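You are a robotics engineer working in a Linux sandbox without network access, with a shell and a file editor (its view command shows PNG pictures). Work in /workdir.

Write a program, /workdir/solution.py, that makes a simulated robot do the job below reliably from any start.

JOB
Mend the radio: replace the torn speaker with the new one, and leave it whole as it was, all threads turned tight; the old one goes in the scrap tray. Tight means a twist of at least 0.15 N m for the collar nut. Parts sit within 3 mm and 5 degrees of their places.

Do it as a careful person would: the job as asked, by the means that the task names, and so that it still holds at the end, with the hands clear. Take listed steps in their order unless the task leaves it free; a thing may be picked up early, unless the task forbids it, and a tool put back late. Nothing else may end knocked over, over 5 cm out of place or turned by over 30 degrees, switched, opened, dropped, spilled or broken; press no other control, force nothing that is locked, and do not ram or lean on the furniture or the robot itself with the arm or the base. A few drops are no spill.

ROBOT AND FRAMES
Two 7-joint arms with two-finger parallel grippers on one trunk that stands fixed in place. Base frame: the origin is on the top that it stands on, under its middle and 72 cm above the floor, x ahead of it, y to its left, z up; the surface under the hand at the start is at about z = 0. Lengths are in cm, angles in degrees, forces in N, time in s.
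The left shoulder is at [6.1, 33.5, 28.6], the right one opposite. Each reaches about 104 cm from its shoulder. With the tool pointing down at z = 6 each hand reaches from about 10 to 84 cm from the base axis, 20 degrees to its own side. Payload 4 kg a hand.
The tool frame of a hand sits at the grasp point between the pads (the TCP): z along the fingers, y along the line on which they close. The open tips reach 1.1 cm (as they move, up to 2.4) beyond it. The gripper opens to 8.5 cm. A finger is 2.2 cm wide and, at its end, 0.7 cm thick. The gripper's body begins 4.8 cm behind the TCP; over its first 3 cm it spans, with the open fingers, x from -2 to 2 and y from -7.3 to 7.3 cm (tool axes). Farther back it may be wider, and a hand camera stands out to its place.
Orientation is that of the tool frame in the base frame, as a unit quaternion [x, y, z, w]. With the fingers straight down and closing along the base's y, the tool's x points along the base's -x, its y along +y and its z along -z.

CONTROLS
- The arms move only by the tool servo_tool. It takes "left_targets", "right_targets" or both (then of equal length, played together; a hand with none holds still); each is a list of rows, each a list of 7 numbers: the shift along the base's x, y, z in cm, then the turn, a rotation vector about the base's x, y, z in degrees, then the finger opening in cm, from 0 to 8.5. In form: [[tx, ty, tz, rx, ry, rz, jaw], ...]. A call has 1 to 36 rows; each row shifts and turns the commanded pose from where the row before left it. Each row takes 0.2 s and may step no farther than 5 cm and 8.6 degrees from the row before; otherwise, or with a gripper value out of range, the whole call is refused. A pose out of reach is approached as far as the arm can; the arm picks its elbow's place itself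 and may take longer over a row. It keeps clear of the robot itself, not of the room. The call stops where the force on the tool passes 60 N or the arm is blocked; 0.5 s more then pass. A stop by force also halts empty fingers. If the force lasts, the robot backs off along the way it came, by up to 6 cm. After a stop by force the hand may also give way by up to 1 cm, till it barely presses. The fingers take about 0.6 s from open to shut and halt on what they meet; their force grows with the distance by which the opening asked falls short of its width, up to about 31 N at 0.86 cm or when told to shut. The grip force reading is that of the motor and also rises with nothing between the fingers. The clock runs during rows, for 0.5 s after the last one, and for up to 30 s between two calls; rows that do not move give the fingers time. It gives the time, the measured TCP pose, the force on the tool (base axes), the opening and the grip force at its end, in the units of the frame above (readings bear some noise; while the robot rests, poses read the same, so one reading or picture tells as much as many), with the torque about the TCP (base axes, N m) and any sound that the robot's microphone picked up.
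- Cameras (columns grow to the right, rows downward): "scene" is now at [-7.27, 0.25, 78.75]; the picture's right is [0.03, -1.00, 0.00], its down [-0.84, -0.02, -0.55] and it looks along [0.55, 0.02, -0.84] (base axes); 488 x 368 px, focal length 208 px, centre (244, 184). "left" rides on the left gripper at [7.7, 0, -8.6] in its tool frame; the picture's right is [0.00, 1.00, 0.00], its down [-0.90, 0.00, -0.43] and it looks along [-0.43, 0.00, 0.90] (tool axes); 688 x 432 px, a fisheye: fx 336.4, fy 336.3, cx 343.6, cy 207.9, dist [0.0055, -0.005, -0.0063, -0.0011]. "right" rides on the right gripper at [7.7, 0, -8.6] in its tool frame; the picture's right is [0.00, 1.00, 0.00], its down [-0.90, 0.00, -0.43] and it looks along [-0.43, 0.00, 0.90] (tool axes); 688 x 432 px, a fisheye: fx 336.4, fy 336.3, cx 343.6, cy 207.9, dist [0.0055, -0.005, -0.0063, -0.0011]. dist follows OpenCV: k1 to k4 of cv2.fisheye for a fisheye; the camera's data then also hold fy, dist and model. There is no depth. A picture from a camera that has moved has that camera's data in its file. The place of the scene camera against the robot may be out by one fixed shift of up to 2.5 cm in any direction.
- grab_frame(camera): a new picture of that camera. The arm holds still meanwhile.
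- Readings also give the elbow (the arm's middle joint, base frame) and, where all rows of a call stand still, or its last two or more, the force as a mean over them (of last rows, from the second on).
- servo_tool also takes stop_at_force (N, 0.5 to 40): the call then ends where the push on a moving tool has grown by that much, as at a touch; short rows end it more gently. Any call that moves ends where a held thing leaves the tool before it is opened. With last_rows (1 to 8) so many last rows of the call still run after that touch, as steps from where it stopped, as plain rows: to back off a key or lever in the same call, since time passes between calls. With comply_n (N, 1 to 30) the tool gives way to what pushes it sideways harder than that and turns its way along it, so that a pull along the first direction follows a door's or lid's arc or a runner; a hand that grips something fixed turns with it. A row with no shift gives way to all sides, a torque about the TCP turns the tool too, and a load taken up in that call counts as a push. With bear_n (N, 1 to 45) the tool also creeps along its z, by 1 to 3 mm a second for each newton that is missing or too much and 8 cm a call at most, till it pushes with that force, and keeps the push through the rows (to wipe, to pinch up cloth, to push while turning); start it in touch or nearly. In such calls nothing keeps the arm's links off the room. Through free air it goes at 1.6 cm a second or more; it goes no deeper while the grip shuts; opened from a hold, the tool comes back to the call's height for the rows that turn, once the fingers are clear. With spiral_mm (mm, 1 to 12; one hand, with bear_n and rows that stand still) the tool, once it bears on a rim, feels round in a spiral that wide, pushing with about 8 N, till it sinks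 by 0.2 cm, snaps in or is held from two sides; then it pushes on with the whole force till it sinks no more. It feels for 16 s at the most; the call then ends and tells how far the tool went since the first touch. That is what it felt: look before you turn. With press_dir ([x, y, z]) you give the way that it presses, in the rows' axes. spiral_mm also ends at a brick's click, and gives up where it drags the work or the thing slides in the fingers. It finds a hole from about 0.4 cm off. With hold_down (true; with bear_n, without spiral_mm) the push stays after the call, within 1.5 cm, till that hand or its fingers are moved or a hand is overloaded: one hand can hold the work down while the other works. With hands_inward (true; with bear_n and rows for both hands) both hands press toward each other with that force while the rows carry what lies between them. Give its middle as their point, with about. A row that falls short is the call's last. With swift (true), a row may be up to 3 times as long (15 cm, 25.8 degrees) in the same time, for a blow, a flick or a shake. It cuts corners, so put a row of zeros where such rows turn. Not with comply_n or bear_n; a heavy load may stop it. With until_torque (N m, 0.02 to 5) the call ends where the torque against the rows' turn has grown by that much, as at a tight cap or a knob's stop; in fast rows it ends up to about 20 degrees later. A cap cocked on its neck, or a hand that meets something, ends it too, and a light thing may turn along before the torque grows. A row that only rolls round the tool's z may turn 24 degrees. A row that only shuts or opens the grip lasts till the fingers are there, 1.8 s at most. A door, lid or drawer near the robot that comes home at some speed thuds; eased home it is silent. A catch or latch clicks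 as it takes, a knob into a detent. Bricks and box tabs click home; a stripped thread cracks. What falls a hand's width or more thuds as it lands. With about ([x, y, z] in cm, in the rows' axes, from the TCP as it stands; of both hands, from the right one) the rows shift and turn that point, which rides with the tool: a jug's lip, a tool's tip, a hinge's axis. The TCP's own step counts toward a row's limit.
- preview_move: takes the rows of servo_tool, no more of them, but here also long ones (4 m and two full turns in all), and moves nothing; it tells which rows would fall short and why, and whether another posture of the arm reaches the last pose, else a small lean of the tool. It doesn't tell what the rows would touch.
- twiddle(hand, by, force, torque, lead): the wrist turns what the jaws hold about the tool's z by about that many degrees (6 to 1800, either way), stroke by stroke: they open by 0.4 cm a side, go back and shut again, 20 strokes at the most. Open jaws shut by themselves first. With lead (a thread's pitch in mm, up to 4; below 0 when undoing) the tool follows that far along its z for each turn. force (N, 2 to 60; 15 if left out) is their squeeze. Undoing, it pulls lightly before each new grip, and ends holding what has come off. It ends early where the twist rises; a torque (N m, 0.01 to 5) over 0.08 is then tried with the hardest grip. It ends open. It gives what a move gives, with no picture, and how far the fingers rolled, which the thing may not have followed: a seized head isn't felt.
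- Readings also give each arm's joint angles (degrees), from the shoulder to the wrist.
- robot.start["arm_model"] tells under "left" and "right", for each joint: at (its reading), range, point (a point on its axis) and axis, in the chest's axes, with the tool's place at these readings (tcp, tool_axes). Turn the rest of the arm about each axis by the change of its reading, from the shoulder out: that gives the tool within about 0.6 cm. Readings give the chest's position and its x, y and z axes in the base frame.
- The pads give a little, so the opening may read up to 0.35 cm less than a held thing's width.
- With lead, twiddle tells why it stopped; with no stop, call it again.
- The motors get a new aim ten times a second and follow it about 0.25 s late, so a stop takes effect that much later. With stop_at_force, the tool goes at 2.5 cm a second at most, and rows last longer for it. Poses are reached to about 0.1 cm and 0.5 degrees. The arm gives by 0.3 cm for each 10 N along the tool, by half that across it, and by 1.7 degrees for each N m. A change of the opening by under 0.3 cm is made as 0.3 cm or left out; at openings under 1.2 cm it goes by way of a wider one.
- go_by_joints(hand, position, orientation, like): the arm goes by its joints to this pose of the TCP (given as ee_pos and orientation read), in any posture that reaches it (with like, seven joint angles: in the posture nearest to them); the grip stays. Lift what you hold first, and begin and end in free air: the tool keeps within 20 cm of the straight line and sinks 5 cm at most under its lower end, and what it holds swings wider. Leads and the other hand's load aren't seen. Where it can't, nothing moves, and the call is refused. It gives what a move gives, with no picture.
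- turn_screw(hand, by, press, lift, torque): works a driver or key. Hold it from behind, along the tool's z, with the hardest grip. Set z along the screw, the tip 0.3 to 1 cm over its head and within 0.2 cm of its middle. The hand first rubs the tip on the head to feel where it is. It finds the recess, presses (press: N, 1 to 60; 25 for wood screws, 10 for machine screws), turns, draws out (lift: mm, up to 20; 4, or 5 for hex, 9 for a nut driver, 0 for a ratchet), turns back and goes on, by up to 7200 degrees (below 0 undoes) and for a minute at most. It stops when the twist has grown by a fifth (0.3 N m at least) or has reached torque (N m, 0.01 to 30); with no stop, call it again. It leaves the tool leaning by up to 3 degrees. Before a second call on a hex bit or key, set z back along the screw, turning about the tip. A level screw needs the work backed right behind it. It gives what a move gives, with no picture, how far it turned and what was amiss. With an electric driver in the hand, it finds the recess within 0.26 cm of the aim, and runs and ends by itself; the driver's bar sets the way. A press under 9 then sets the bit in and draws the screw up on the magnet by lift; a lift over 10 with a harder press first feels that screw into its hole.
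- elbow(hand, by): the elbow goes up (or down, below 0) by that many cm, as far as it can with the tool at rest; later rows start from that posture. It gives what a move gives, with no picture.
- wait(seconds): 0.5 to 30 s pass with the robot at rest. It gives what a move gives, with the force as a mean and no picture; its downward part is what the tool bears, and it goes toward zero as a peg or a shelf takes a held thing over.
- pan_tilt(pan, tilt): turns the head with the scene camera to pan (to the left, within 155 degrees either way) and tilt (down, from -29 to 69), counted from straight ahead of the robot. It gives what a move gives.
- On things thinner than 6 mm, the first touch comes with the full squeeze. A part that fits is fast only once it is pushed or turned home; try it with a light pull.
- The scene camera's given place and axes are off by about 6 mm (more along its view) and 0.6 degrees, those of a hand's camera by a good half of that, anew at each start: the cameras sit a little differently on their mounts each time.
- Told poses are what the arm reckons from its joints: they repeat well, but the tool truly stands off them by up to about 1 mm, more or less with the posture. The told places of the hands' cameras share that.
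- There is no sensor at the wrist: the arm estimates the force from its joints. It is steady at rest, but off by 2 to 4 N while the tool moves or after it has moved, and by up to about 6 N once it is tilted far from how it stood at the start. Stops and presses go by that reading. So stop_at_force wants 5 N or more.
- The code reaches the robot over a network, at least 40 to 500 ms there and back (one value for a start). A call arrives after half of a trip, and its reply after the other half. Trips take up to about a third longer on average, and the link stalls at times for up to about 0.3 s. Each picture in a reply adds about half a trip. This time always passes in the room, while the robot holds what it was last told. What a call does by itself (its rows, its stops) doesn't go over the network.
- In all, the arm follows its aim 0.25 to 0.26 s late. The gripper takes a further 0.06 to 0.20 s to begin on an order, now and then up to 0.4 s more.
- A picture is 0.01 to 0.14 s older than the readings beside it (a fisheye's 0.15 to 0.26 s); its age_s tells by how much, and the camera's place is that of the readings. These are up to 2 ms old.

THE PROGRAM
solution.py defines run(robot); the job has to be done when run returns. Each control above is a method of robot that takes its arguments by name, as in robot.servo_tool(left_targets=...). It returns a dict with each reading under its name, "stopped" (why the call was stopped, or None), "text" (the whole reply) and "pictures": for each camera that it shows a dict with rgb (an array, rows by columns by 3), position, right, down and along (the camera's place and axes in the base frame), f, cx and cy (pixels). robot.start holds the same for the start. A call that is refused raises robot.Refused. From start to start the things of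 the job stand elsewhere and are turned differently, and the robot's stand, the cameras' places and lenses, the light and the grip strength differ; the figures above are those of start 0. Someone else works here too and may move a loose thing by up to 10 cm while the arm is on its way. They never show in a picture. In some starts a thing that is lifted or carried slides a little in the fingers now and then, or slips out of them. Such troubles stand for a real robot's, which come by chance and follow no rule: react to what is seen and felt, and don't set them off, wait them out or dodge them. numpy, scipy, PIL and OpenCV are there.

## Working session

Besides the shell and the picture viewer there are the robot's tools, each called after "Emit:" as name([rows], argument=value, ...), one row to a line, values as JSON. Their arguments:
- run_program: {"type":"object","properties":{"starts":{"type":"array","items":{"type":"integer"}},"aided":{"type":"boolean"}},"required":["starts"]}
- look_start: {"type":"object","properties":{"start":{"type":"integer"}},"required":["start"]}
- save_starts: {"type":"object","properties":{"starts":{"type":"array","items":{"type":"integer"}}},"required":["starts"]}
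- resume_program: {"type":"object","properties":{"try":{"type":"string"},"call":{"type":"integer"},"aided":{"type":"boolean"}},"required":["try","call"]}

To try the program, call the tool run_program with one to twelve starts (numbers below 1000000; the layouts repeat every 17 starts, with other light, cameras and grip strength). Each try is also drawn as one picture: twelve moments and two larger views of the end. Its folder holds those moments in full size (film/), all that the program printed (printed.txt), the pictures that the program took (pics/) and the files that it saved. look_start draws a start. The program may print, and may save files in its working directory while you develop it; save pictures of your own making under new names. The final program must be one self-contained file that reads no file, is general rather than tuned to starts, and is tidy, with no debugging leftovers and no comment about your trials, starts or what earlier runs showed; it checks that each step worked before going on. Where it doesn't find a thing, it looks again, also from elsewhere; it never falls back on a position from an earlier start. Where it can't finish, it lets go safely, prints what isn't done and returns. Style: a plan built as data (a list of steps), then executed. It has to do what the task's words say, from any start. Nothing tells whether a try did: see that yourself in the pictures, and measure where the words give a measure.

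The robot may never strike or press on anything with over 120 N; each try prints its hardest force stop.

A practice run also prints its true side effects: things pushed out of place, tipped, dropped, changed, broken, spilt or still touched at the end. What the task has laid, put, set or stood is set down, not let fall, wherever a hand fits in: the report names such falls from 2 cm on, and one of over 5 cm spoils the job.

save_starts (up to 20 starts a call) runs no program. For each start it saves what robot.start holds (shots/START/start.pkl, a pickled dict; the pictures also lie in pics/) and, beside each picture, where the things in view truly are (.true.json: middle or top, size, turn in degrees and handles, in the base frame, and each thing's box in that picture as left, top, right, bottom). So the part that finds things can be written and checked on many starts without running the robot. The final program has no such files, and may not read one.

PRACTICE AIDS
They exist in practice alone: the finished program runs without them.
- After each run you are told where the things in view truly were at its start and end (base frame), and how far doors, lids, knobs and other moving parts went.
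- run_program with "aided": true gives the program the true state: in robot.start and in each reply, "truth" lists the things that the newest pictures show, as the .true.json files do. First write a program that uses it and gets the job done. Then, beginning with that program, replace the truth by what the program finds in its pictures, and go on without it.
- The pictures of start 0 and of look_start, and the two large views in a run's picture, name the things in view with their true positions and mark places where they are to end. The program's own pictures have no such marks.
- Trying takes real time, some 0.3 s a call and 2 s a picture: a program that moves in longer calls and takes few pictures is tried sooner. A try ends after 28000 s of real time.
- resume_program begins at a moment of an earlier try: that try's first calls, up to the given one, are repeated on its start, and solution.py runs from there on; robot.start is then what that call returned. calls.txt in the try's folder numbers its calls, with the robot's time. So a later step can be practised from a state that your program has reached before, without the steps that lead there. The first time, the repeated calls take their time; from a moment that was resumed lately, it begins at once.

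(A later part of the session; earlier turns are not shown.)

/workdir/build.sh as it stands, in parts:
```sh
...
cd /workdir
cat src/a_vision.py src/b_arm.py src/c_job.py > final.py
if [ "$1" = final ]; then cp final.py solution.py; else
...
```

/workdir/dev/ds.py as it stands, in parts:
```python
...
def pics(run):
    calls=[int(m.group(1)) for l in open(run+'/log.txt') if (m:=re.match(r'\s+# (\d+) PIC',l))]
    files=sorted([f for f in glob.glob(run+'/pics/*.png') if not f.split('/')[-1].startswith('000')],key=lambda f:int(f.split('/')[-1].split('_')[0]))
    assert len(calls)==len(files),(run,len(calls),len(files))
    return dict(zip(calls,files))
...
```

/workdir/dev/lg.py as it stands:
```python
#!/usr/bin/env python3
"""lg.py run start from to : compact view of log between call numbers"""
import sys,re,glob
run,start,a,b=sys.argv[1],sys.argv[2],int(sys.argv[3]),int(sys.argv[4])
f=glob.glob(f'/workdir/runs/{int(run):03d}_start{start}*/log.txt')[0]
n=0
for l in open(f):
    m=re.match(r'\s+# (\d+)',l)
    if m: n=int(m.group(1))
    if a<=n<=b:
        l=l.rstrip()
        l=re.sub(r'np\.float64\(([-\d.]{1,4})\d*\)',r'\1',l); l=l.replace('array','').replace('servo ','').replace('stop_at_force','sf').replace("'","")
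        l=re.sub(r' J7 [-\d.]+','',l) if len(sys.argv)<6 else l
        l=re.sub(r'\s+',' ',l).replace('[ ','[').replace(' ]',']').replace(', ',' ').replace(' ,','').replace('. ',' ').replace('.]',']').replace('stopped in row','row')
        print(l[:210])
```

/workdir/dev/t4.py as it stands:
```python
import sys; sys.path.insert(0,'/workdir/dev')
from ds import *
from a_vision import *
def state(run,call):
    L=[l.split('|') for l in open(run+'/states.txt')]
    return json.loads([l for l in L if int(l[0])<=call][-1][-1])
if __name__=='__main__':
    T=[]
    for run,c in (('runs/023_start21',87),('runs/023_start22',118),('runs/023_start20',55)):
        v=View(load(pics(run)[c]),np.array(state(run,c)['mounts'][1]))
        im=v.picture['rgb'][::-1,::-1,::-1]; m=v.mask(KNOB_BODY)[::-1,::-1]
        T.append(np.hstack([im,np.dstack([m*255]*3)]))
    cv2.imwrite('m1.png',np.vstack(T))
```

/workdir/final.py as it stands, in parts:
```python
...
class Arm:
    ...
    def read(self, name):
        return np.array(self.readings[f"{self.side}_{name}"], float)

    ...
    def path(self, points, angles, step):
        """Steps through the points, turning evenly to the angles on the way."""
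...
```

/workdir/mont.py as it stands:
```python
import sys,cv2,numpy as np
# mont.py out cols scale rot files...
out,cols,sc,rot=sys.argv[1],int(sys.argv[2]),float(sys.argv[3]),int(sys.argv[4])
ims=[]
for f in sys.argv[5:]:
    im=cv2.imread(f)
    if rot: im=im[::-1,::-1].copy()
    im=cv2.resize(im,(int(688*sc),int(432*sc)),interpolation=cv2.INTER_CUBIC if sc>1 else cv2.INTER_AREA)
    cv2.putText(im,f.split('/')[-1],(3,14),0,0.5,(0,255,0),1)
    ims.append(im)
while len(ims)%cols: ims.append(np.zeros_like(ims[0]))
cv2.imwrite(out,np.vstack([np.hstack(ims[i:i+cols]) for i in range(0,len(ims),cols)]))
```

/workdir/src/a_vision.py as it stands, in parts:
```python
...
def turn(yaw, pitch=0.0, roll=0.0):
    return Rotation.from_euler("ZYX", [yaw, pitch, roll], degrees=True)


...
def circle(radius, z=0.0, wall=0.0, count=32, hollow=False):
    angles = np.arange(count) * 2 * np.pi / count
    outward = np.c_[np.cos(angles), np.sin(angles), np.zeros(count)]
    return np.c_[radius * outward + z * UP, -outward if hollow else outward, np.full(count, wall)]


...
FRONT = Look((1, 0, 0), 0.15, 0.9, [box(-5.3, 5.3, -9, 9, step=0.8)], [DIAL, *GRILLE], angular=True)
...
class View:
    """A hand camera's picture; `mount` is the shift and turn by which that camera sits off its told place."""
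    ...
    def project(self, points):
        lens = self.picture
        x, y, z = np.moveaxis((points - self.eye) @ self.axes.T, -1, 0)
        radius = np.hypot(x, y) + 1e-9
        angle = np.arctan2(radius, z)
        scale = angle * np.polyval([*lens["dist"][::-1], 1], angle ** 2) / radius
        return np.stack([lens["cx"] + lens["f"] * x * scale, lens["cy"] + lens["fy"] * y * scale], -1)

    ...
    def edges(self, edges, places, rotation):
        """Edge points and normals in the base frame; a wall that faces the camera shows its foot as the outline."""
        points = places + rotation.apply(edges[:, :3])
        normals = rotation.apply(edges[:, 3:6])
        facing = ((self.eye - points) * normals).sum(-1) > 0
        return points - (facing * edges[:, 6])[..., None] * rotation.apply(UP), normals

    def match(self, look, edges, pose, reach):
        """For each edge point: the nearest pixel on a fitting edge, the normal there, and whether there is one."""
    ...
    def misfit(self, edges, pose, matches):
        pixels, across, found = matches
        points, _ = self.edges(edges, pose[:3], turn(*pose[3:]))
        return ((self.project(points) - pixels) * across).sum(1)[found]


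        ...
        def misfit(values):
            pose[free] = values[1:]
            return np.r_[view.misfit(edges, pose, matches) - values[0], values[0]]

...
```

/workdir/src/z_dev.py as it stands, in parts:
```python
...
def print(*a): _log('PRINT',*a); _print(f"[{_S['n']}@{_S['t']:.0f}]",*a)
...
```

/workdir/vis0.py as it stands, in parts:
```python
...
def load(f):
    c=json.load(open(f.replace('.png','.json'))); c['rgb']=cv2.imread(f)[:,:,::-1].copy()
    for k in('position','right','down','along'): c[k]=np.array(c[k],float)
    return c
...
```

```bash
cd /workdir && for s in 21 23 24 25; do echo "=== $s"; python3 dev/ev.py 25 $s | cut -c1-520; done
```

```text
=== 21

64 DROP far knob take_off T(30.6 10.1 2.2 0) T(44.0 5.3 2.4 90) ex69[43.8 5.2 2.4 87 s0.72] PICK_UP79 T(30.5 -9.2 2.4 90) ex93[30.4 -9.2 2.4 92 s0.80] TIP103 T(30.3 -8.7 2.2 0) ex119[30.2 -8.7 2.2 0 s0.84]
281 DROP front take_off 0.92 FETCH_FRONT282 T(30.0 22.3 2.3 0)
330 DROP ring take_off 0.94 T(50.0 1.4 1.7 0) ex334[50.0 1.5 1.8 0 s0.77]
359 scrap
373 DROP torn speaker scrap
374 scrap T(45.0 -0.4 2.7 0) ex377[50.9 -15.3 3.2 68 s0.64] ex389[45.2 -0.2 2.8 8 s0.71] PICK_UP399 ex412 T(46.4 -13.0 3.1 0)[46.5 -12.9 3.1 0 s0.67]
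440 DROP new speaker put_on T(44.9 33.9 2.7 180) ex444[45.0 33.9 2.7 180 s0.75] PICK_UP454 T(42.0 44.1 2.7 180) ex468[42.1 44.1 2.6 180 s0.76] TIP478
487 !! put on new speaker: the new speaker slipped out T(42.1 44.0 2.7 180) ex491[42.2 44.0 2.7 180 s0.77] TIP501
509 !! put on new speaker: the fingers missed the new speaker T(36.5 48.7 2.7 180) ex513[36.6 48.7 2.6 180 s0.74] PICK_UP523 T(42.0 44.0 2.7 180) ex539[42.1 44.0 2.7 180 s0.78] TIP549 T(41.0 40.0 2.7 0) ex563[41.0 40.0 2.6 0 s0.79]
586 !! put on new speaker: the new speaker slipped out T(41.7 29.4 2.7 0) ex590[41.8 29.3 2.6 0 s0.79] PICK_UP600 T(42.0 44.0 2.7 0) ex614[42.0 44.0 2.7 0 s0.78]
659 DROP ring put_on 0.23 T(47.2 6.2 3.9 57) ex663[47.2 6.3 4.0 58 s0.70] PICK_UP673 T(30.4 -7.2 1.7 0) ex688[30.4 -7.2 1.9 0 s0.78]
730 DROP front put_on 0.95 FETCH_FRONT731 T(41.5 17.4 8.5 11)
761 !! put on front: the front has slid in the fingers
779 !! put on front: the front has slid in the fingers
796 !! put on front: the front has slid in the fingers
813 !! put on front: the front has slid in the fingers
858 DROP near nut put_on T(33.2 6.0 1.8 180) ex864[33.2 6.1 1.9 180 s0.76] PICK_UP874 T(31.0 -9.1 1.8 180) ex888[31.0 -8.9 1.9 180 s0.73] TIP898 T(31.1 -9.1 2.5 90) ex912[31.1 -9.1 2.5 89 s0.75] TIP922
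932 !! put on near nut: the near nut slipped out T(29.9 -6.1 1.8 180) ex936[30.0 -6.0 1.9 172 s0.73] TIP946 T(30.2 -6.0 2.5 90) ex960[30.2 -5.9 2.5 90 s0.74] TIP970 T(30.3 -6.2 1.8 0) ex985[30.3 -6.1 1.7 0 s0.83]
1078 DROP far nut put_on T(39.7 11.2 6.8 0) T(44.5 8.5 6.8 0) ex1083[44.5 8.6 6.8 0 s0.76] PICK_UP1093 T(31.1 -9.1 1.8 0) ex1108[31.0 -9.0 1.9 0 s0.82]
1192 !! put on near knob: the near knob doesn't stand where it was ex1196[30.4 10.1 2.2 0 s0.85]
1218 !! put on near knob: the right arm didn't get there (out of reach)
1224 !! put on near knob: the right arm didn't get there (out of reach)
1230 !! put on near knob: the right arm didn't get there (out of reach)
1236 !! put on near knob: the right arm didn't get there (out of reach)
1242 !! put on near knob: the right arm didn't get there (out of reach)
1248 !! put on near knob: the right arm didn't get there (out of reach)
1264 !! put on near knob: the right arm didn't get there (out of reach)
1268 !! Stopped: too many mishaps in one step. Not done: put on near knob; put on far knob; clear hands.
=== 23

182 DROP far nut take_off T(37.2 3.5 1.8 180) ex188[37.1 3.5 1.8 172 s0.71] PICK_UP198 T(31.0 -9.0 1.8 180) ex212[30.9 -9.1 1.8 180 s0.74] TIP222 T(31.0 -9.3 2.5 90) ex236[30.9 -9.3 2.6 89 s0.70] TIP246 T(31.0 -9.5 1.8 0) ex262[30.9 -9.5 1.8 8 s0.82]
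321 scrap
337 DROP torn speaker scrap
338 scrap T(48.2 -14.1 3.5 58) ex341[48.0 -14.2 3.5 58 s0.63]
366 DROP new speaker put_on T(38.2 33.1 2.7 0) ex370[38.2 33.1 2.5 0 s0.82]
436 DROP front put_on 0.86 FETCH_FRONT437 T(40.0 17.9 8.4 12)
612 !! put on near knob: the fingers missed the near knob
650 DROP far knob put_on T(39.4 11.1 8.6 0) T(41.4 2.7 2.4 90) ex655[41.2 2.7 2.4 91 s0.72] PICK_UP665 T(31.2 -8.9 2.4 90) ex681[31.1 -9.0 2.4 92 s0.77] TIP691 T(31.3 -9.4 2.2 0) ex705[31.2 -9.5 2.0 0 s0.82]
745 !! The radio is mended.
=== 24

46 DROP near knob take_off T(35.4 10.7 2.2 0) T(44.6 11.3 8.6 0) ex51[35.5 10.6 2.2 0 s0.80] PICK_UP61 T(31.1 -9.3 2.2 0) ex75[31.1 -9.4 2.1 0 s0.84]
120 DROP far knob take_off T(47.7 3.0 2.4 90) ex125[47.8 2.9 2.3 92 s0.74] PICK_UP135 T(31.4 -8.8 2.4 90) ex150[31.4 -8.9 2.4 91 s0.80] TIP160 T(31.2 -8.5 2.2 0) ex174[31.2 -8.5 2.1 0 s0.85]
349 DROP ring take_off 0.29 T(40.1 16.5 3.6 146) ex352[40.1 16.4 3.7 146 s0.66] PICK_UP362
371 !! take off ring: the ring slipped out T(40.1 16.9 3.6 147) ex375[40.1 16.8 3.6 147 s0.66] PICK_UP385 T(29.4 -8.7 1.7 180) ex400[29.5 -8.8 1.7 180 s0.75] TIP410 T(30.1 -8.6 4.1 90) ex424[30.1 -8.7 4.1 90 s0.79] TIP434 T(30.3 -9.0 1.7 0) ex448[30.4 -9.1 1.7 0 s0.79]
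473 scrap
489 DROP torn speaker scrap
490 scrap T(42.4 10.2 6.6 39) ex492[50.7 -15.5 3.3 67 s0.64]
518 DROP new speaker put_on T(45.0 34.2 2.7 180) ex522[45.0 34.1 2.6 180 s0.78] PICK_UP532 T(42.0 44.0 2.7 180) ex546[42.1 43.9 2.6 180 s0.80] TIP556 T(41.9 41.7 3.1 58) ex570[42.0 41.5 3.1 58 s0.80] TIP580 T(42.0 41.6 2.7 0) ex594[42.1 41.5 2.6 0 s0.83]
657 !! put on front: the front slipped out FETCH_FRONT658
670 !! put on front: the front slipped out FETCH_FRONT671 T(29.1 21.9 2.3 0)
698 !! put on front: the fingers missed the front
718 !! put on front: the front doesn't come to rest in its seat
739 !! put on front: the front doesn't come to rest in its seat
760 !! put on front: the front doesn't come to rest in its seat
783 !! put on front: the front doesn't come to rest in its seat
804 !! put on front: the front doesn't come to rest in its seat
812 !! Stopped: too many mishaps in one step. Not done: put on front; put on near nut; put on far nut; put on n
=== 25

46 DROP near knob take_off T(34.4 8.0 2.4 90) ex51[34.3 8.0 2.3 93 s0.77] PICK_UP61 T(30.8 -9.1 2.4 90) ex75[30.7 -9.0 2.3 90 s0.78] TIP85 T(30.9 -9.4 2.2 0) ex99[30.8 -9.4 2.1 0 s0.85]
143 DROP far knob take_off T(30.5 10.1 2.2 0) T(47.4 4.3 2.2 180) ex149[47.4 4.3 2.0 180 s0.81] PICK_UP159 T(30.9 -9.0 2.2 180) ex173[30.9 -9.0 2.1 180 s0.81] TIP183 T(31.0 -9.6 2.4 90) ex197[31.0 -9.5 2.2 89 s0.79] TIP207 T(31.2 -9.9 2.2 0) ex221[31.1 -9.9 2.1 0 s0.85]
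307 DROP near nut take_off T(31.2 3.7 1.8 0) T(44.7 11.3 6.8 0) ex313[31.1 3.7 1.7 0 s0.82]
397 DROP far nut take_off T(36.0 -0.1 1.8 180) ex403[35.9 -0.0 1.8 180 s0.76] PICK_UP413 T(31.0 -8.9 1.8 180) ex427[30.9 -8.9 1.9 180 s0.75] TIP437 T(30.0 -9.5 2.5 90) ex451[29.9 -9.4 2.4 87 s0.71] TIP461 T(30.0 -9.8 1.8 0) ex475[30.0 -9.7 1.8 0 s0.82]
514 DROP front take_off 0.41 FETCH_FRONT515 T(35.4 19.0 5.5 47)
560 DROP ring take_off 0.5 T(45.1 11.8 5.0 34) ex563[45.0 11.8 4.9 34 s0.77] PICK_UP573
579 !! take off ring: the fingers missed the ring T(45.1 11.8 5.0 34) ex583[45.0 11.8 5.0 36 s0.77] PICK_UP593
597 !! take off ring: the fingers ran into something at the ring T(45.0 11.7 5.0 34) ex600[44.9 11.7 5.0 35 s0.78] PICK_UP610 T(30.8 -11.3 1.7 0) ex624[30.6 -11.3 1.7 0 s0.78]
649 scrap
664 DROP torn speaker scrap
665 scrap T(47.3 -13.9 3.5 58) ex668[47.2 -13.9 3.5 57 s0.73]
716 DROP ring put_on 0.46 T(44.6 11.1 4.9 31) ex719[44.5 11.2 4.8 32 s0.77] PICK_UP729 T(31.0 -8.7 5.3 30) ex743[30.9 -8.7 5.3 32 s0.75] PICK_UP753
760 !! put on ring: the ring slipped out T(30.9 -8.3 5.3 30) ex764[30.8 -8.2 5.5 28 s0.71] PICK_UP774
779 !! put on ring: the fingers ran into something at the ring T(30.9 -8.3 5.3 30) ex782[30.7 -8.3 5.3 31 s0.74] PICK_UP792
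796 !! put on ring: the fingers ran into something at the ring ex799[30.8 -8.3 5.3 30 s0.75] PICK_UP809
813 !! put on ring: the fingers ran into something at the ring ex816[30.8 -8.3 5.3 30 s0.77] PICK_UP826
832 !! put on ring: the fingers ran into something at the ring ex835[30.7 -8.3 5.2 30 s0.75] PICK_UP845
849 !! put on ring: the fingers ran into something at the ring ex852[30.8 -8.3 5.4 30 s0.76] PICK_UP862
866 !! put on ring: the fingers ran into something at the ring
869 !! Stopped: too many mishaps in one step. Not done: put on ring; put on front; put on near nut; put on far
```

```bash
cd /workdir && python3 dev/lg.py 25 21 1168 1232 j | grep -v TRUE | cut -c1-190
```

```text
 # 1168 2046 r 1 [0.03 0.04 0.07 -0.46] -> [44.89 11.34 9.07] [74.6 0.1 -0.2] F [-1.1 -1.9 1.0] Tz -0.08 gap 3.52 0.1 J7 164.9
 # 1169 2047 r 1 [0 0 0 0] -> [44.98 11.29 9.06] [74.6 0.2 -0.3] F [1.6 -1.7 0.7] Tz -0.02 gap 2.53 26.4 J7 164.9
 # 1170 2051 r 10 [0 0 -0.07 -240] -> [44.84 11.16 8.89] [-165.5 0.1 -0.1] F [-5.2 -8.3 0.1] Tz -0.07 gap 2.53 26.9 J7 2.3
 # 1171 2056 r 12 [0 0 0 240.27] -> [44.93 11.3 8.94] [75 0.3 -0] F [-1.4 -1.7 0.7] Tz -0.11 gap 3.52 0.1 J7 165.5
 # 1172 2057 r 1 [-0.02 -0.01 0.03 -0.29] -> [44.93 11.29 8.98] [74.9 0.1 0.1] F [-1.1 -1.1 0.7] Tz -0.07 gap 3.52 0.1 J7 165.3
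 # 1173 2058 r 1 [0 0 0 0] -> [45.0 11.26 9.0] [74.8 -0.6 -0] F [1.9 -2.1 1.5] Tz -0.08 gap 2.53 26.6 J7 164.9
 # 1174 2062 r 10 [0 0 -0.07 -240] -> [44.86 11.19 8.82] [-165.6 0.1 0] F [-2.6 -7.0 0.4] Tz 0.09 gap 2.53 27.3 J7 2.2
 # 1175 2068 r 12 [0 0 0 240.39] -> [44.89 11.32 8.92] [75 -0.3 0] F [-0.3 -1.7 -0.5] Tz -0.08 gap 3.52 0.1 J7 165.1
 # 1176 2068 r 1 [0.02 -0.03 -0.01 -0.29] -> [44.89 11.3 8.92] [74.9 0.2 -0.1] F [0.0 -2.5 -1.2] Tz -0.07 gap 3.52 0.1 J7 165.2
 # 1177 2070 r 1 [0 0 0 0] -> [45.01 11.28 8.88] [74.8 0 -0.3] F [2.9 -1.1 -0.3] Tz -0.06 gap 2.53 26.7 J7 165.2
 # 1178 2073 r 8 [0 0 -0.05 -180] -> [44.87 11.16 8.74] [-105.6 0.3 -0] F [-0.1 -4.8 0.2] Tz -0.03 gap 2.53 27.0 J7 47.4
 # 1179 2076 r 9 [0 0 0 180.35] -> [44.89 11.27 8.74] [75 0.2 0.1] F [0.5 -1.1 -0.2] Tz -0.07 gap 3.52 0.0 J7 165.5
 # 1180 2077 r 1 [0.02 0.02 0.1 -0.29] -> [44.9 11.31 8.9] [74.9 0.3 0.1] F [0.4 -1.0 -0.2] Tz -0.13 gap 3.52 0.2 J7 165.4
 # 1181 2078 r 1 [0 0 0 0] -> [45.0 11.27 8.96] [74.7 -0.1 -0.5] F [2.8 -1.3 0.3] Tz -0.14 gap 2.53 26.6 J7 164.9
> tighten far nut
 # 1182 2092 r twidd 0 {hand: right by: 240 force: 20 torque: 0.27 lead: 1.0} -> [44.91 11.22 8.9] [-6.8 -0.3 0] F [1.2 -3.1 1.1] Tz 0.0 gap 3.84 0.1 J7 86.2 STOP the twist at the wrist rose
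 # 1183 2105 r twidd 0 {hand: right by: 240 force: 20 torque: 0.27 lead: 1.0} -> [44.86 11.21 8.79] [113.4 0.2 -0.3] F [-1.8 -2.1 1.2] Tz -0.02 gap 3.84 0.1 J7 -107.4
 # 1184 2117 r twidd 0 {hand: right by: 240 force: 20 torque: 0.24 lead: 1.0} -> [44.85 11.25 8.79] [110.8 0.1 -0.3] F [0.7 -2.4 0.4] Tz -0.08 gap 3.84 0.2 J7 -109.6 STOP the twist at the wr
 # 1185 2118 r 1 [0 0 0 0] -> [44.85 11.24 8.79] [110.8 0.1 -0.3] F [0.7 -2.4 0.3] Tz -0.08 gap 3.84 0.0 J7 -109.6
> put_on near knob
> steady_radio
> find_radio
 # 1186 2120 r 3 [0 0 4.9 0] -> [44.83 11.21 13.61] [110.8 0.2 -0.3] F [-1.4 -3.2 0.5] Tz -0.02 gap 3.84 0.0 J7 -110.3
 # 1187 2124 r 15 [0.99 2.68 2.58 -111.02] -> [45.62 13.57 15.72] [17.5 0 -0.2] F [-0.4 -2.1 0.4] Tz -0.06 gap 8.51 0.1 J7 -175.4
 # 1188 PIC right
 = fit FRONT (([42.4  16.79 6.19 -0.57 0  0]) 0.80)
> find near knob
 # 1189 2125 r 5 [-11.62 -3.43 -2.03 -17.49] -> [43.47 12.94 15.27] [15.1 -0.2 -0.1] F [-0.2 -2.1 0.2] Tz -0.02 gap 8.51 0.1 J7 -175.4
 # 1190 PIC right
 = detect KNOB [(([41.06 2  3.09 -0.57 0  0]) 0.95) (([41.67 20.34 3.09 -0.57 0  0]) 0.25)]
 # 1191 2126 r 6 [-12.97 -2.8 10.73 -15.06] -> [41.74 12.41 16.74] [13.4 -0.2 -0.3] F [-1.2 -3.5 -0.5] Tz -0.07 gap 8.51 0.0 J7 -175.5
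 # 1192 PIC right
 = detect KNOB [(([41.02 2.04 3.09 -0.57 0  0]) 0.90) (([41.88 20.19 3.09 -0.57 0  0]) 0.32)]
PRINT put on near knob: the near knob doesnt stand where it was
> recover near knob
> steady_radio
 # 1193 2128 l 4 [0 0 7.02 0] -> [42.46 22.43 14.72] [-90.5 -39.9 -0.2] F [2.2 -0.5 0.7] Tz -0.24 gap 0.0 22.3 J7 -51.5
 # 1194 2131 l 13 [-4.46 27.57 11.28 60.58] -> [37.96 49.98 26.0] [-29.8 0.1 -0] F [-0.1 0.0 0.4] Tz 0.07 gap 8.51 0.0 J7 -122.1
> locate near knob
 # 1195 2132 r 5 [-11.24 -2.27 9.31 -13.44] -> [40.51 11.97 17.61] [12.4 -0.2 0.3] F [0.0 -2.2 0.3] Tz -0.06 gap 8.51 0.0 J7 -175.1
 # 1196 PIC right
 = detect KNOB [(([41.09 1.98 3.09 -0.57 0  0]) 0.92) (([30.5  10.09 3.09 -0.57 0  0]) 0.76)]
> examine near knob
 # 1197 2134 r 3 [-5.01 -1.88 -3.92 -12.4] -> [39.65 11.42 16.98] [10.4 -0.2 0.4] F [-1.2 -1.4 -0.6] Tz -0.06 gap 8.51 0.1 J7 -175.3
 # 1198 PIC right
 # 1199 2135 r 5 [-3.15 -15.33 -3.29 -10.44] -> [36.44 -3.8 13.65] [0.3 -0.1 -0] F [-0.9 -2.0 0.8] Tz -0.09 gap 8.51 0.1 J7 -158.3
 # 1200 PIC right
 # 1201 2138 r 4 [-7.94 4.89 0.04 -0.34] -> [28.48 1.09 13.68] [-0.1 -0.1 -0.2] F [-1.1 -2.6 0.5] Tz -0.1 gap 8.51 0.0 J7 -172.1
 # 1202 PIC right
 # 1203 2139 r 6 [0.02 18 0.01 0.11] -> [28.55 2.71 13.78] [-0.1 -0.1 -0.2] F [0.2 -1.7 -0.4] Tz -0.08 gap 8.51 0.1 J7 -175.5
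 # 1204 PIC right
 # 1205 2140 r 7 [7.95 21.38 -0.09 0.11] -> [28.55 2.69 13.78] [-0.1 -0.1 -0.1] F [0.1 -1.7 -0.3] Tz -0.08 gap 8.51 0.0 J7 -175.4
 # 1206 PIC right
 = fit_body (([30.43 10.06 2.16]) ([0.03 0.04 1]) 0.85)
> put_on near knob
> steady_radio
 # 1207 2143 r 1 [0 0 1.91 0] -> [28.55 2.68 13.87] [-0.1 -0.1 -0.1] F [0.3 -2.1 -1.1] Tz 0.02 gap 8.51 0.0 J7 -175.4
 # 1208 2145 r 6 [9.45 -16.68 11.13 0.11] -> [38.0 -14.03 25.04] [-0.1 0 0] F [-0.1 -1.1 1.2] Tz -0.11 gap 8.51 0.0 J7 -153.7
> find_radio
 # 1209 2149 l 11 [7.85 -33.75 -9.79 19.91] -> [45.92 16.24 16.21] [-10 -0.2 0] F [0.1 -0.5 -0.3] Tz 0.21 gap 8.51 0.0 J7 -175.5
 # 1210 PIC left
 = fit FRONT (([42.53 16.79 6.19 -0.89 0  0]) 0.94)
 # 1211 2154 l 16 [-3.31 6.1 -6.77 -80.9] -> [42.67 22.28 9.4] [-91.2 -39.9 0.3] F [1.6 -0.9 1.2] Tz -0.2 gap 0.0 22.2 J7 -46.9
 # 1212 2155 l 3 [0 0 0 0] {bear_n: 28 press_dir: [0 0 -1] hold_down: True} -> [42.66 22.29 8.72] [-91.5 -40.3 0.4] F [-1.7 0.7 21.0] Tz -0.01 gap 0.0 17.4 J7 -45.6
> find_radio
 # 1213 2158 r 9 [8.01 27.78 -8.83 -0.78] -> [43.46 4.93 18.97] [-0.7 0.1 0.2] F [-0.2 -1.4 -0.2] Tz 0.0 gap 8.51 0.1 J7 -175.5
 # 1214 PIC right
 = fit FRONT (([42.39 16.85 6.19 -0.65 0  0]) 0.78)
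> find near knob
 # 1215 2159 r 5 [-9.53 5.13 -5.28 0.69] -> [40.99 6.0 17.61] [-0.1 0 0.1] F [-1.0 -1.7 0.0] Tz -0.1 gap 8.51 0.1 J7 -175.5
 # 1216 PIC right
 = detect KNOB [(([41.05 2.03 3.09 -0.65 0  0]) 0.93) (([30.51 10.17 3.09 -0.65 0  0]) 0.73)]
> grasp near knob
 # 1217 2161 r 3 [-10.48 4.17 -3.92 -15.54] -> [40.71 5.96 17.46] [-0.2 0 0.3] F [-0.4 -2.4 0.5] Tz -0.08 gap 3.44 0.0 J7 -175.3
 # 1218 2161 r 3 [-10.2 4.21 -3.77 -15.42] -> [40.42 5.97 17.39] [-0.6 -0.1 0.3] F [0.2 -2.1 0.8] Tz -0.08 gap 3.44 0.0 J7 -175.7
PRINT put on near knob: the right arm didnt get there (out of reach)
> put_on near knob
> steady_radio
> find_radio
 # 1219 2163 r 4 [5.44 7.84 -1.2 -0.08] -> [40.38 6.07 17.33] [-0.1 -0.1 0.3] F [-0.7 -1.6 0.0] Tz -0.06 gap 8.48 0.1 J7 -175.3
 # 1220 PIC right
 = fit FRONT (([42.39 16.77 6.19 -0.73 0  0]) 0.77)
> find near knob
 # 1221 2164 r 4 [-6.37 4.1 -3.64 0.11] -> [39.67 6.37 16.91] [-0.1 -0.1 0.3] F [-0.9 -1.1 0.1] Tz -0.04 gap 8.48 0.0 J7 -175.6
 # 1222 PIC right
 = detect KNOB [(([41.04 2.02 3.09 -0.73 0  0]) 0.93) (([30.48 10.15 3.09 -0.73 0  0]) 0.92)]
> grasp near knob
 # 1223 2166 r 3 [-9.19 3.78 -3.22 -15.62] -> [39.39 6.35 16.81] [-0.1 -0.1 0.7] F [-0.7 -1.5 1.0] Tz -0.08 gap 3.39 0.1 J7 -175.2
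 # 1224 2167 r 3 [-8.91 3.8 -3.12 -15.62] -> [39.1 6.32 16.73] [-0.6 -0.1 0.7] F [0.1 -2.0 1.2] Tz -0.11 gap 3.39 0.0 J7 -175.5
PRINT put on near knob: the right arm didnt get there (out of reach)
> put_on near knob
> steady_radio
> find_radio
 # 1225 2168 r 4 [6.76 7.41 -0.54 -0.16] -> [39.21 6.44 16.75] [-0.1 -0.1 0.7] F [-0.1 -2.0 0.5] Tz -0.01 gap 8.51 0.0 J7 -175.3
 # 1226 PIC right
 = fit FRONT (([42.41 16.75 6.19 -0.82 0  0]) 0.72)
> find near knob
 # 1227 2169 r 3 [-5.23 3.71 -3.06 0.11] -> [38.31 6.77 16.15] [-0.1 -0.2 0.7] F [0.6 -0.5 1.1] Tz -0.14 gap 8.51 0.1 J7 -175.7
 # 1228 PIC right
 = detect KNOB [(([41.02 2.01 3.09 -0.82 0  0]) 0.93) (([30.48 10.13 3.09 -0.82 0  0]) 0.87)]
> grasp near knob
 # 1229 2171 r 3 [-7.83 3.36 -2.46 -15.71] -> [38.04 6.76 16.08] [-0.1 -0.2 1.1] F [-0.3 -2.5 1.6] Tz -0.06 gap 3.39 0.0 J7 -175.3
 # 1230 2172 r 3 [-7.56 3.37 -2.39 -15.71] -> [37.82 6.75 16.09] [-0.1 -0.2 1.3] F [-0.2 -1.7 0.8] Tz -0.05 gap 3.39 0.0 J7 -175.2
PRINT put on near knob: the right arm didnt get there (out of reach)
> put_on near knob
> steady_radio
> find_radio
 # 1231 2173 r 4 [8.05 6.95 0.1 -0.71] -> [37.9 6.76 16.06] [-0.1 -0.2 1.3] F [-0.4 -1.2 0.8] Tz -0.13 gap 8.51 0.1 J7 -175.2
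 # 1232 PIC right
 = fit FRONT (([42.4  16.75 6.19 -0.98 0  0]) 0.52)
 = detect FRONT [(([42.4  16.75 6.19 -1  0  0]) 0.58) (([43.81 27.27 6.19 35.11 0  0]) 0.05)]
> find near knob
```

```bash
cd /workdir && python3 dev/lg.py 25 21 730 835 | grep -v 'TRUE.*\(knob\|nut\|tray\|speaker\)' | grep -v '^>' | cut -c1-170 | awk 'NR<=52 || /fit FRONT|PRINT/'
```

```text
 # 730 1232 r 1 [0 0 0 0] -> [41.52 16.07 13.21] [0.3 -0.1 0.1] F [0.0 -1.8 0.2] Tz -0.13 gap 3.84 0.1
DROP front put_on 0.95 0 [41.52 16.07 13.21]
 # 731 1232 r 1 [0 0 1.5 0] -> [41.52 16.1 14.74] [0.3 -0.1 0.1] F [-0.1 -2.2 0.0] Tz -0.12 gap 3.84 0.1
PRINT put on front: dropped
 # 732 1234 r 4 [0 0 11.26 -0.34] -> [41.5 16.1 26.02] [0.2 -0.1 -0] F [-1.1 -1.6 -1.1] Tz -0.05 gap 8.51 0.1
 # 733 PIC right
 TRUE radio front (41.5 17.4 8.5) -90.0 11
 = detect FRONT [(([41.93 14.86 1.61 0.82 -1.86 -1.86]) 0.11) (([42.02 26.38 -0.38 0.53 8.84 11.85]) 0.02)]
 = detect FRONT [(([41.46 17.35 8.34 -0.11 0.16 -11.54]) 0.87) (([41.56 6.78 8.27 0.18 -9.53 3.25]) 0.00)]
 = detect FRONT [(([41.46 17.34 8.33 -0.09 0.17 -11.51]) 0.85) (([43.57 6.86 6.81 -0.16 6.72 -9.04]) 0.01)]
 = detect FRONT [(([41.46 17.35 8.33 -0.1  0.13 -11.51]) 0.87) (([41.39 21.18 7.84 -0.38 1.85 -11.49]) 0.38)]
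 = detect FRONT [(([41.63 16.32 5.74 1.05 -3.95 -30.9]) 0.16) (([41.59 8.31 7.35 -0.13 -3.42 -34.9]) 0.01)]
 = detect FRONT [(([43.33 16.28 4.9  -1.03 2.92 -12.83]) 0.16) (([41.13 6.81 8.48 0.35 -27.54 1.59]) 0.01)]
 = detect FRONT [(([42.22 14.53 4.01 28.97 -55.9  -1.43]) 0.11) (([46.16 7.03 0.24 0.34 -44.2  15.37]) 0.01)]
 = detect FRONT [(([41.46 17.35 8.34 -0.1  0.15 -11.54]) 0.88) (([41.35 6.94 10.16 0.66 -3.07 -5.5]) 0.01)]
 = detect FRONT [(([38.91 17.1  14.03 3.55 3.87 -3.67]) 0.11) (([44.35 6.8  6.14 -0.4  14.48 -8.18]) 0.01)]
 = detect FRONT [(([41.74 17.6  4.09 2.22 0.33 21.89]) 0.31) (([41.65 26.09 3.03 0.01 0.07 -11.68]) 0.02)]
 = detect FRONT [(([41.27 16.07 4.23 -5.88 19.58 -16.08]) 0.14) (([46.06 6.81 4.04 -0.54 22.81 -7.15]) 0.01)]
 = detect FRONT [(([38.58 17.41 8.47 -16.5  42.17 -22.19]) 0.17) (([44.71 18.17 10.91 -22.35 48.77 -25.92]) 0.14)]
 # 734 1238 r 3 [3.46 1.24 -6.83 -0.33] -> [45.0 17.37 19.14] [-0.2 0.5 -0] F [-0.3 -2.1 0.3] Tz -0.06 gap 8.51 0.0
 # 735 PIC right
 = fit FRONT (([41.45 17.37 8.31 0.03 0.24 -11.29]) 0.9)
 # 736 1240 r 2 [-3.52 -0.2 -4.69 0.33] -> [41.44 17.12 14.5] [0 0 -11.1] F [-0.9 -3.2 0.4] Tz 0.02 gap 3.01 0.2
 # 737 1241 r 2 [0.04 0.05 -0.55 0] {sf: 12} -> [41.52 17.2 13.88] [0 0 -11.1] F [-0.6 -2.8 0.3] Tz -0.15 gap 3.01 0.1
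 # 738 1242 r 2 [-0.04 -0.03 -0.43 0.03] -> [41.47 17.19 13.48] [-0 0.3 -11.5] F [-0.3 -3.4 1.2] Tz -0.11 gap 3.01 0.1
 # 739 1244 r 5 [-0 -0.49 -2.39 0] {sf: 9} -> [41.47 16.62 11.08] [-0 0.3 -11.4] F [-0.9 -1.5 2.2] Tz 0.1 gap 3.01 0.1
 # 740 1244 r 1 [-0 0.08 0.01 0.06] -> [41.46 16.71 11.06] [-0 0.3 -11.4] F [-1.0 -1.9 1.9] Tz 0.07 gap 3.01 0.1
 # 741 1245 r 1 [0 0 0 0] -> [41.45 16.71 11.04] [-0 0.3 -11.5] F [-0.8 -1.6 1.9] Tz 0.08 gap 1.79 26.6
 # 742 1248 r 7 [0 0 3.35 0] -> [41.47 16.75 14.44] [-0 0.3 -11.4] F [-1.0 -2.0 -1.6] Tz -0.03 gap 1.79 27.4
 # 743 1248 r 2 [0 0 1 0.03] -> [41.46 16.75 15.4] [0 -0.3 -0.2] F [-0.3 -2.4 -1.4] Tz -0.13 gap 1.79 27.0
 # 744 1252 r 13 [-12.76 4.93 -8.41 0.24] -> [28.68 21.69 7.01] [0.5 0.2 0.1] F [0.0 -1.3 -0.5] Tz -0.02 gap 1.79 26.5
 # 745 1255 r 14 [0.02 -0.01 -4.02 0] {sf: 7} -> [28.66 21.7 4.64] [0.5 0.2 0] F [-1.7 -3.1 1.3] Tz -0.12 gap 1.79 26.7 STOP row 11 (right hand): the force on the tool ch
 # 746 1256 r 1 [0 0 0 0] -> [28.67 21.71 4.63] [0.5 0.2 0] F [-1.8 -2.5 -0.2] Tz -0.13 gap 3.04 0.0
 # 747 1258 r 5 [0 0 9.06 0] -> [28.65 21.7 13.71] [0.5 0.2 0.2] F [-0.5 -0.8 0.6] Tz -0.12 gap 3.04 0.0
 # 748 1260 r 6 [17.07 -4.75 2.48 -0.22] -> [45.77 16.87 16.16] [0 0.2 0.1] F [0.0 -1.7 0.4] Tz 0.03 gap 8.48 0.1
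 # 749 PIC right
 TRUE radio front (28.7 22.8 2.3) -90.0 0
 = fit CASE (([42.26 16.92 5.79 0.17 0  0]) 0.61)
 # 750 1262 r 5 [-13.57 6.01 -2.47 -0] -> [32.09 22.9 13.69] [0 -0.3 -0.3] F [0.0 -2.9 -0.7] Tz -0.03 gap 8.48 0.1
 # 751 PIC right
 = detect FRONT [(([28.75 22.91 1.99 0.18 0  0]) 0.78) (([28.76 17.66 1.99 0.16 0  0]) 0.23)]
 # 752 1263 r 1 [-3.34 -1.19 0 0.18] -> [28.81 21.66 13.71] [0.3 -0.1 0.1] F [-0.1 -2.4 -0.3] Tz -0.09 gap 3.04 0.1
 # 753 1266 r 13 [-0.06 0.05 -6.22 0] {sf: 12} -> [28.81 21.73 7.42] [0.3 -0.1 -0] F [0.1 -2.3 -0.3] Tz 0.01 gap 3.04 0.1
 # 754 1268 r 2 [-0.06 -0.02 -0.43 -0.17] -> [28.8 21.69 7.0] [0.3 -0.1 0.1] F [-0.8 -2.2 0.4] Tz -0.03 gap 3.04 0.1
 # 755 1269 r 2 [-0.05 0.02 -0.01 -0.17] -> [28.71 21.71 7.01] [-0.1 0.3 0.1] F [-0.4 -2.6 -0.3] Tz 0.02 gap 3.04 0.0
 # 756 1270 r 5 [0.04 0 -2.42 0] {sf: 9} -> [28.69 21.76 4.62] [-0.1 0.3 -0] F [-1.2 -1.9 0.0] Tz -0.03 gap 3.04 0.1
 # 757 1271 r 1 [0.06 -0.05 -0.03 0.29] -> [28.87 21.64 4.64] [0.3 -0.1 0.1] F [-1.1 -1.4 -0.3] Tz -0.08 gap 3.04 0.1
 # 758 1272 r 1 [0 0 0 0] -> [28.75 21.62 4.59] [0.3 -0 0.1] F [-0.7 -1.8 -0.3] Tz 0.04 gap 1.79 27.1
 # 759 1273 r 3 [0 0 2.4 0] -> [28.77 21.66 7.0] [0.3 0 0] F [-1.1 -2.3 -1.2] Tz -0.03 gap 1.79 26.6
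 # 760 1277 r 13 [13.49 -5.94 6.29 -0.18] -> [42.29 15.71 13.26] [-0 -0.1 0.1] F [-0.2 -1.7 -0.9] Tz 0.07 gap 1.79 27.4
 # 761 PIC right
 TRUE radio front (42.3 16.8 11.0) -90.0 0
 = fit FRONT (([42.32 16.93 10.66 -0.56 -0.11 0.11]) 0.02)
PRINT put on front: the front has slid in the fingers
 = fit FRONT (([42.24 16.98 10.65 0.02 0.11 -0.23]) 0.0)
PRINT put on front: the front has slid in the fingers
 = fit FRONT (([42.23 16.94 10.68 -0.21 0  -0.11]) 0.08)
PRINT put on front: the front has slid in the fingers
 = fit FRONT (([42.24 16.91 10.6  -0.18 0  0]) 0.05)
PRINT put on front: the front has slid in the fingers
 = fit FRONT (([42.33 16.91 10.7  -0.73 0.11 -0]) 0.18)
```

```bash
cd /workdir && python3 dev/lg.py 25 25 722 745 | grep -v 'TRUE.*\(knob\|nut\|tray\|speaker m\)' | cut -c1-170; python3 - <<'E'
import sys; sys.path.insert(0,'dev')
from ds import *
P=pics('runs/025_start25'); f=[P[k] for k in sorted(P) if 718<=k<=752]; print(f)
import os; os.system('python3 mont.py m1.png 2 1 1 '+' '.join([f[1],f[2],f[7],f[8]]))
E
```

```text
 # 722 1179 r 5 [0.95 -13.98 0.05 0] -> [50.14 -3.11 13.66] [0 0.2 0.1] F [-1.6 -1.2 1.4] Tz 0.1 gap 8.53 0.0
 # 723 PIC right
 # 724 1181 r 4 [-8.01 5.01 -0.01 -0] -> [42.06 1.86 13.71] [0 -0.2 -0.2] F [-0.6 0.0 0.5] Tz 0.09 gap 8.53 0.0
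 # 725 PIC right
 # 726 1183 r 6 [0.07 18.04 -0.06 -0] -> [42.13 19.92 13.6] [-0.1 0.1 -0] F [-1.9 -0.9 1.3] Tz 0.1 gap 8.53 0.1
 # 727 PIC right
 # 728 1184 r 2 [3.7 -0.72 0.05 0.11] -> [45.93 19.2 13.68] [0 0.1 0] F [-0.7 -1.2 0.2] Tz 0.16 gap 8.53 0.1
 # 729 PIC right
 = fit_body (([44.48 11.17 4.83]) ([-0.53 0.03 0.85]) 0.76)
> pick_up ring
> grasp ring
 # 730 1190 r 3 [-1.48 -8.03 -0.03 -3.24] -> [44.39 11.13 13.67] [-3.3 -0.2 0.2] F [-1.7 -0.7 1.4] Tz 0.14 gap 7.25 0.1
 # 731 1192 r 11 [0.06 0.04 -5.05 0] {sf: 12} -> [44.48 11.14 8.6] [-3.3 0 0] F [-0.2 -0.5 2.1] Tz 0.11 gap 7.25 0.0
 # 732 1193 r 2 [-0.03 0.03 -0.48 0.08] -> [44.49 11.17 8.12] [-3.3 0 0] F [-0.7 -0.2 2.7] Tz 0.16 gap 7.25 0.0
 # 733 1195 r 5 [-0.04 0 -2.4 0] {sf: 9} -> [44.47 11.21 5.72] [-3.3 0 0] F [-0.6 -0.7 1.4] Tz 0.15 gap 7.25 0.0
 # 734 1196 r 1 [-0.02 -0.04 0 0.08] -> [44.45 11.22 5.72] [-2.7 0 0.1] F [-0.4 -0.6 0.8] Tz 0.17 gap 7.25 0.0
 # 735 1201 r 1 [0 0 0 0] -> [44.47 11.11 5.8] [-2.6 -0.1 -0.2] F [-1.3 -2.5 4.7] Tz 0.09 gap 6.05 30.4
 # 736 1203 r 5 [0 0 1.2 0] -> [44.38 11.13 6.72] [-2.9 -0.1 -0.1] F [-0.9 0.3 -4.5] Tz -0.19 gap 6.05 30.1
> set_down
 # 737 1205 r 6 [0 0 5.99 0] -> [44.42 11.16 12.72] [-2.7 -0.2 -0.2] F [-0.3 -0.5 -4.9] Tz -0.08 gap 6.09 30.2
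 # 738 1209 r 20 [-13.42 -20.16 -6.31 -67.25] -> [30.96 -8.91 6.68] [-69.6 0.7 1.4] F [-0.6 0.2 3.1] Tz 0.28 gap 6.01 29.7
 # 739 1211 r 15 [0.04 -0.09 -4.27 0] {sf: 7} -> [31.07 -9.04 6.29] [-70.5 0.3 1.5] F [-1.3 -1.3 2.3] Tz 0.13 gap 5.96 29.8 STOP row 4 (right hand): the force on the tool
 # 740 1212 r 1 [0 0 0 0] -> [30.97 -8.93 6.3] [-70 0.1 0.3] F [-0.5 -0.9 0.6] Tz 0.07 gap 7.25 0.1
 # 741 1213 r 4 [0 0 7.35 0] -> [30.91 -8.93 13.66] [-70 0.1 0.3] F [-0.9 -0.7 -0.5] Tz -0.06 gap 7.25 0.1
> locate ring
 # 742 1216 r 10 [0.09 -0.07 12.34 70.05] -> [31.05 -9.02 25.97] [-0.1 0 0.2] F [0.5 -1.3 0.0] Tz 0.06 gap 8.53 0.1
 # 743 PIC right
 TRUE new speaker (39.4 -2.8 5.2) 143.0 6
 TRUE speaker ring (31.0 -8.7 5.3) 120.0 30
 TRUE torn speaker (47.6 -14.6 3.5) -21.0 58
 TRUE radio case (35.7 -4.5 6.2) -160.0 6
 = detect RING [(([31.63 -8.66 2.15 -1.47 0  0]) 0.40) (([42.06 -1.97 2.15 -1.47 0  0]) 0.21)]
 = patches [([31.4  -8.6  1.65])]
> examine ring
 # 744 1218 r 5 [5.35 0.42 -12.32 0.11] -> [36.44 -8.67 13.6] [-0.2 -0 -0.1] F [-1.9 -0.4 1.4] Tz 0.1 gap 8.53 0.0
 # 745 PIC right
['runs/025_start25/pics/777_right.png', 'runs/025_start25/pics/779_right.png', 'runs/025_start25/pics/781_right.png', 'runs/025_start25/pics/783_right.png', 'runs/025_start25/pics/785_right.png', 'runs/025_start25/pics/787_right.png', 'runs/025_start25/pics/801_right.png', 'runs/025_start25/pics/803_right.png', 'runs/025_start25/pics/805_right.png', 'runs/025_start25/pics/807_right.png', 'runs/025_start25/pics/809_right.png']
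```

View /workdir/m1.png

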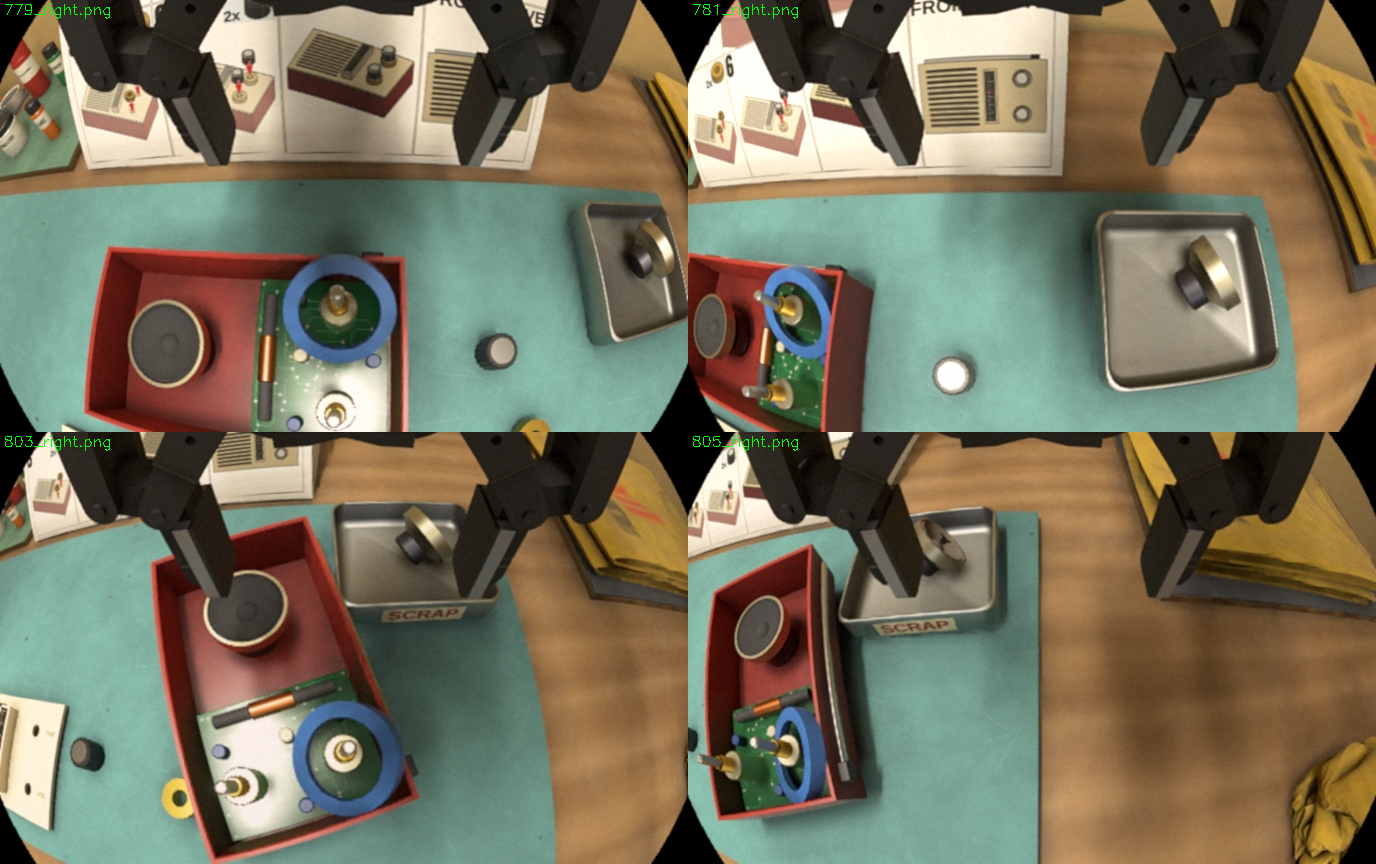

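```bash
cd /workdir && grep -h -A8 '> offset_in_hand' runs/02[345]_start*/log.txt | grep -E '= fit' | sed 's/array(\[.*\])//; s/np.float64//; s/[(),]//g' | awk '{a[$3]=a[$3]" "substr($4,1,4)} END{for(k in a) print k,a[k]}'; python3 - <<'E'
import sys; sys.path.insert(0,'dev')
from ds import *
from t4 import state
exec(open('src/a_vision.py').read())
run='runs/025_start21'; P=pics(run); st=state(run,761)
v=View(load(P[761]),np.array(st['mounts'][1])); pose=np.array([42.32,16.93,10.66,-0.56,-0.11,0.11])
im=v.picture['rgb'][:,:,::-1].copy(); im=cv2.resize(im,None,fx=2,fy=2,interpolation=cv2.INTER_CUBIC)
pts,_=v.edges(FRONT.edges,pose[:3],turn(*pose[3:]))
for u in v.project(pts): cv2.circle(im,tuple((2*u+0.5).astype(int).tolist()),2,(0,0,255),-1)
for g in (FRONT.outline,FRONT.detail):
    e=v.misfit(g,pose,v.match(FRONT,g,pose,4)); print(len(g),len(e),np.round(e[::3],1))
cv2.imwrite('m1.png',im[::-1,::-1])
E
```

```text
NEW_SPEAKER  0.89 0.83 0.77 0.81 0.77 0.87 0.91
KNOB  0.57 0.60 0.68 0.62 0.65 0.57
RING  0.57 0.65 0.46 0.64 0.68
FRONT  0.37 0.18 0.02 0.0 0.08 0.05 0.18 0.41 0.37 0.31 0.42 0.38 0.37
70 20 [-3.2 -2.1 -1.5 -2.  -2.  -3.6 -1.1]
176 130 [-0.5 -0.2 -0.1  0.4  0.7  1.  -0.9  0.1  0.6  1.2 -0.9  0.  -0.1  0.6
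 -0.1  0.5 -0.5  0.1 -1.  -0.1 -0.4 -0.3  0.4 -0.1 -0.9 -0.5  1.5 -0.1
  0.2 -0.5 -0.2  0.4 -1.   1.6  0.4 -1.   1.5  0.3 -1.5 -0.7 -0.   1.2
 -1.  -1. ]
```

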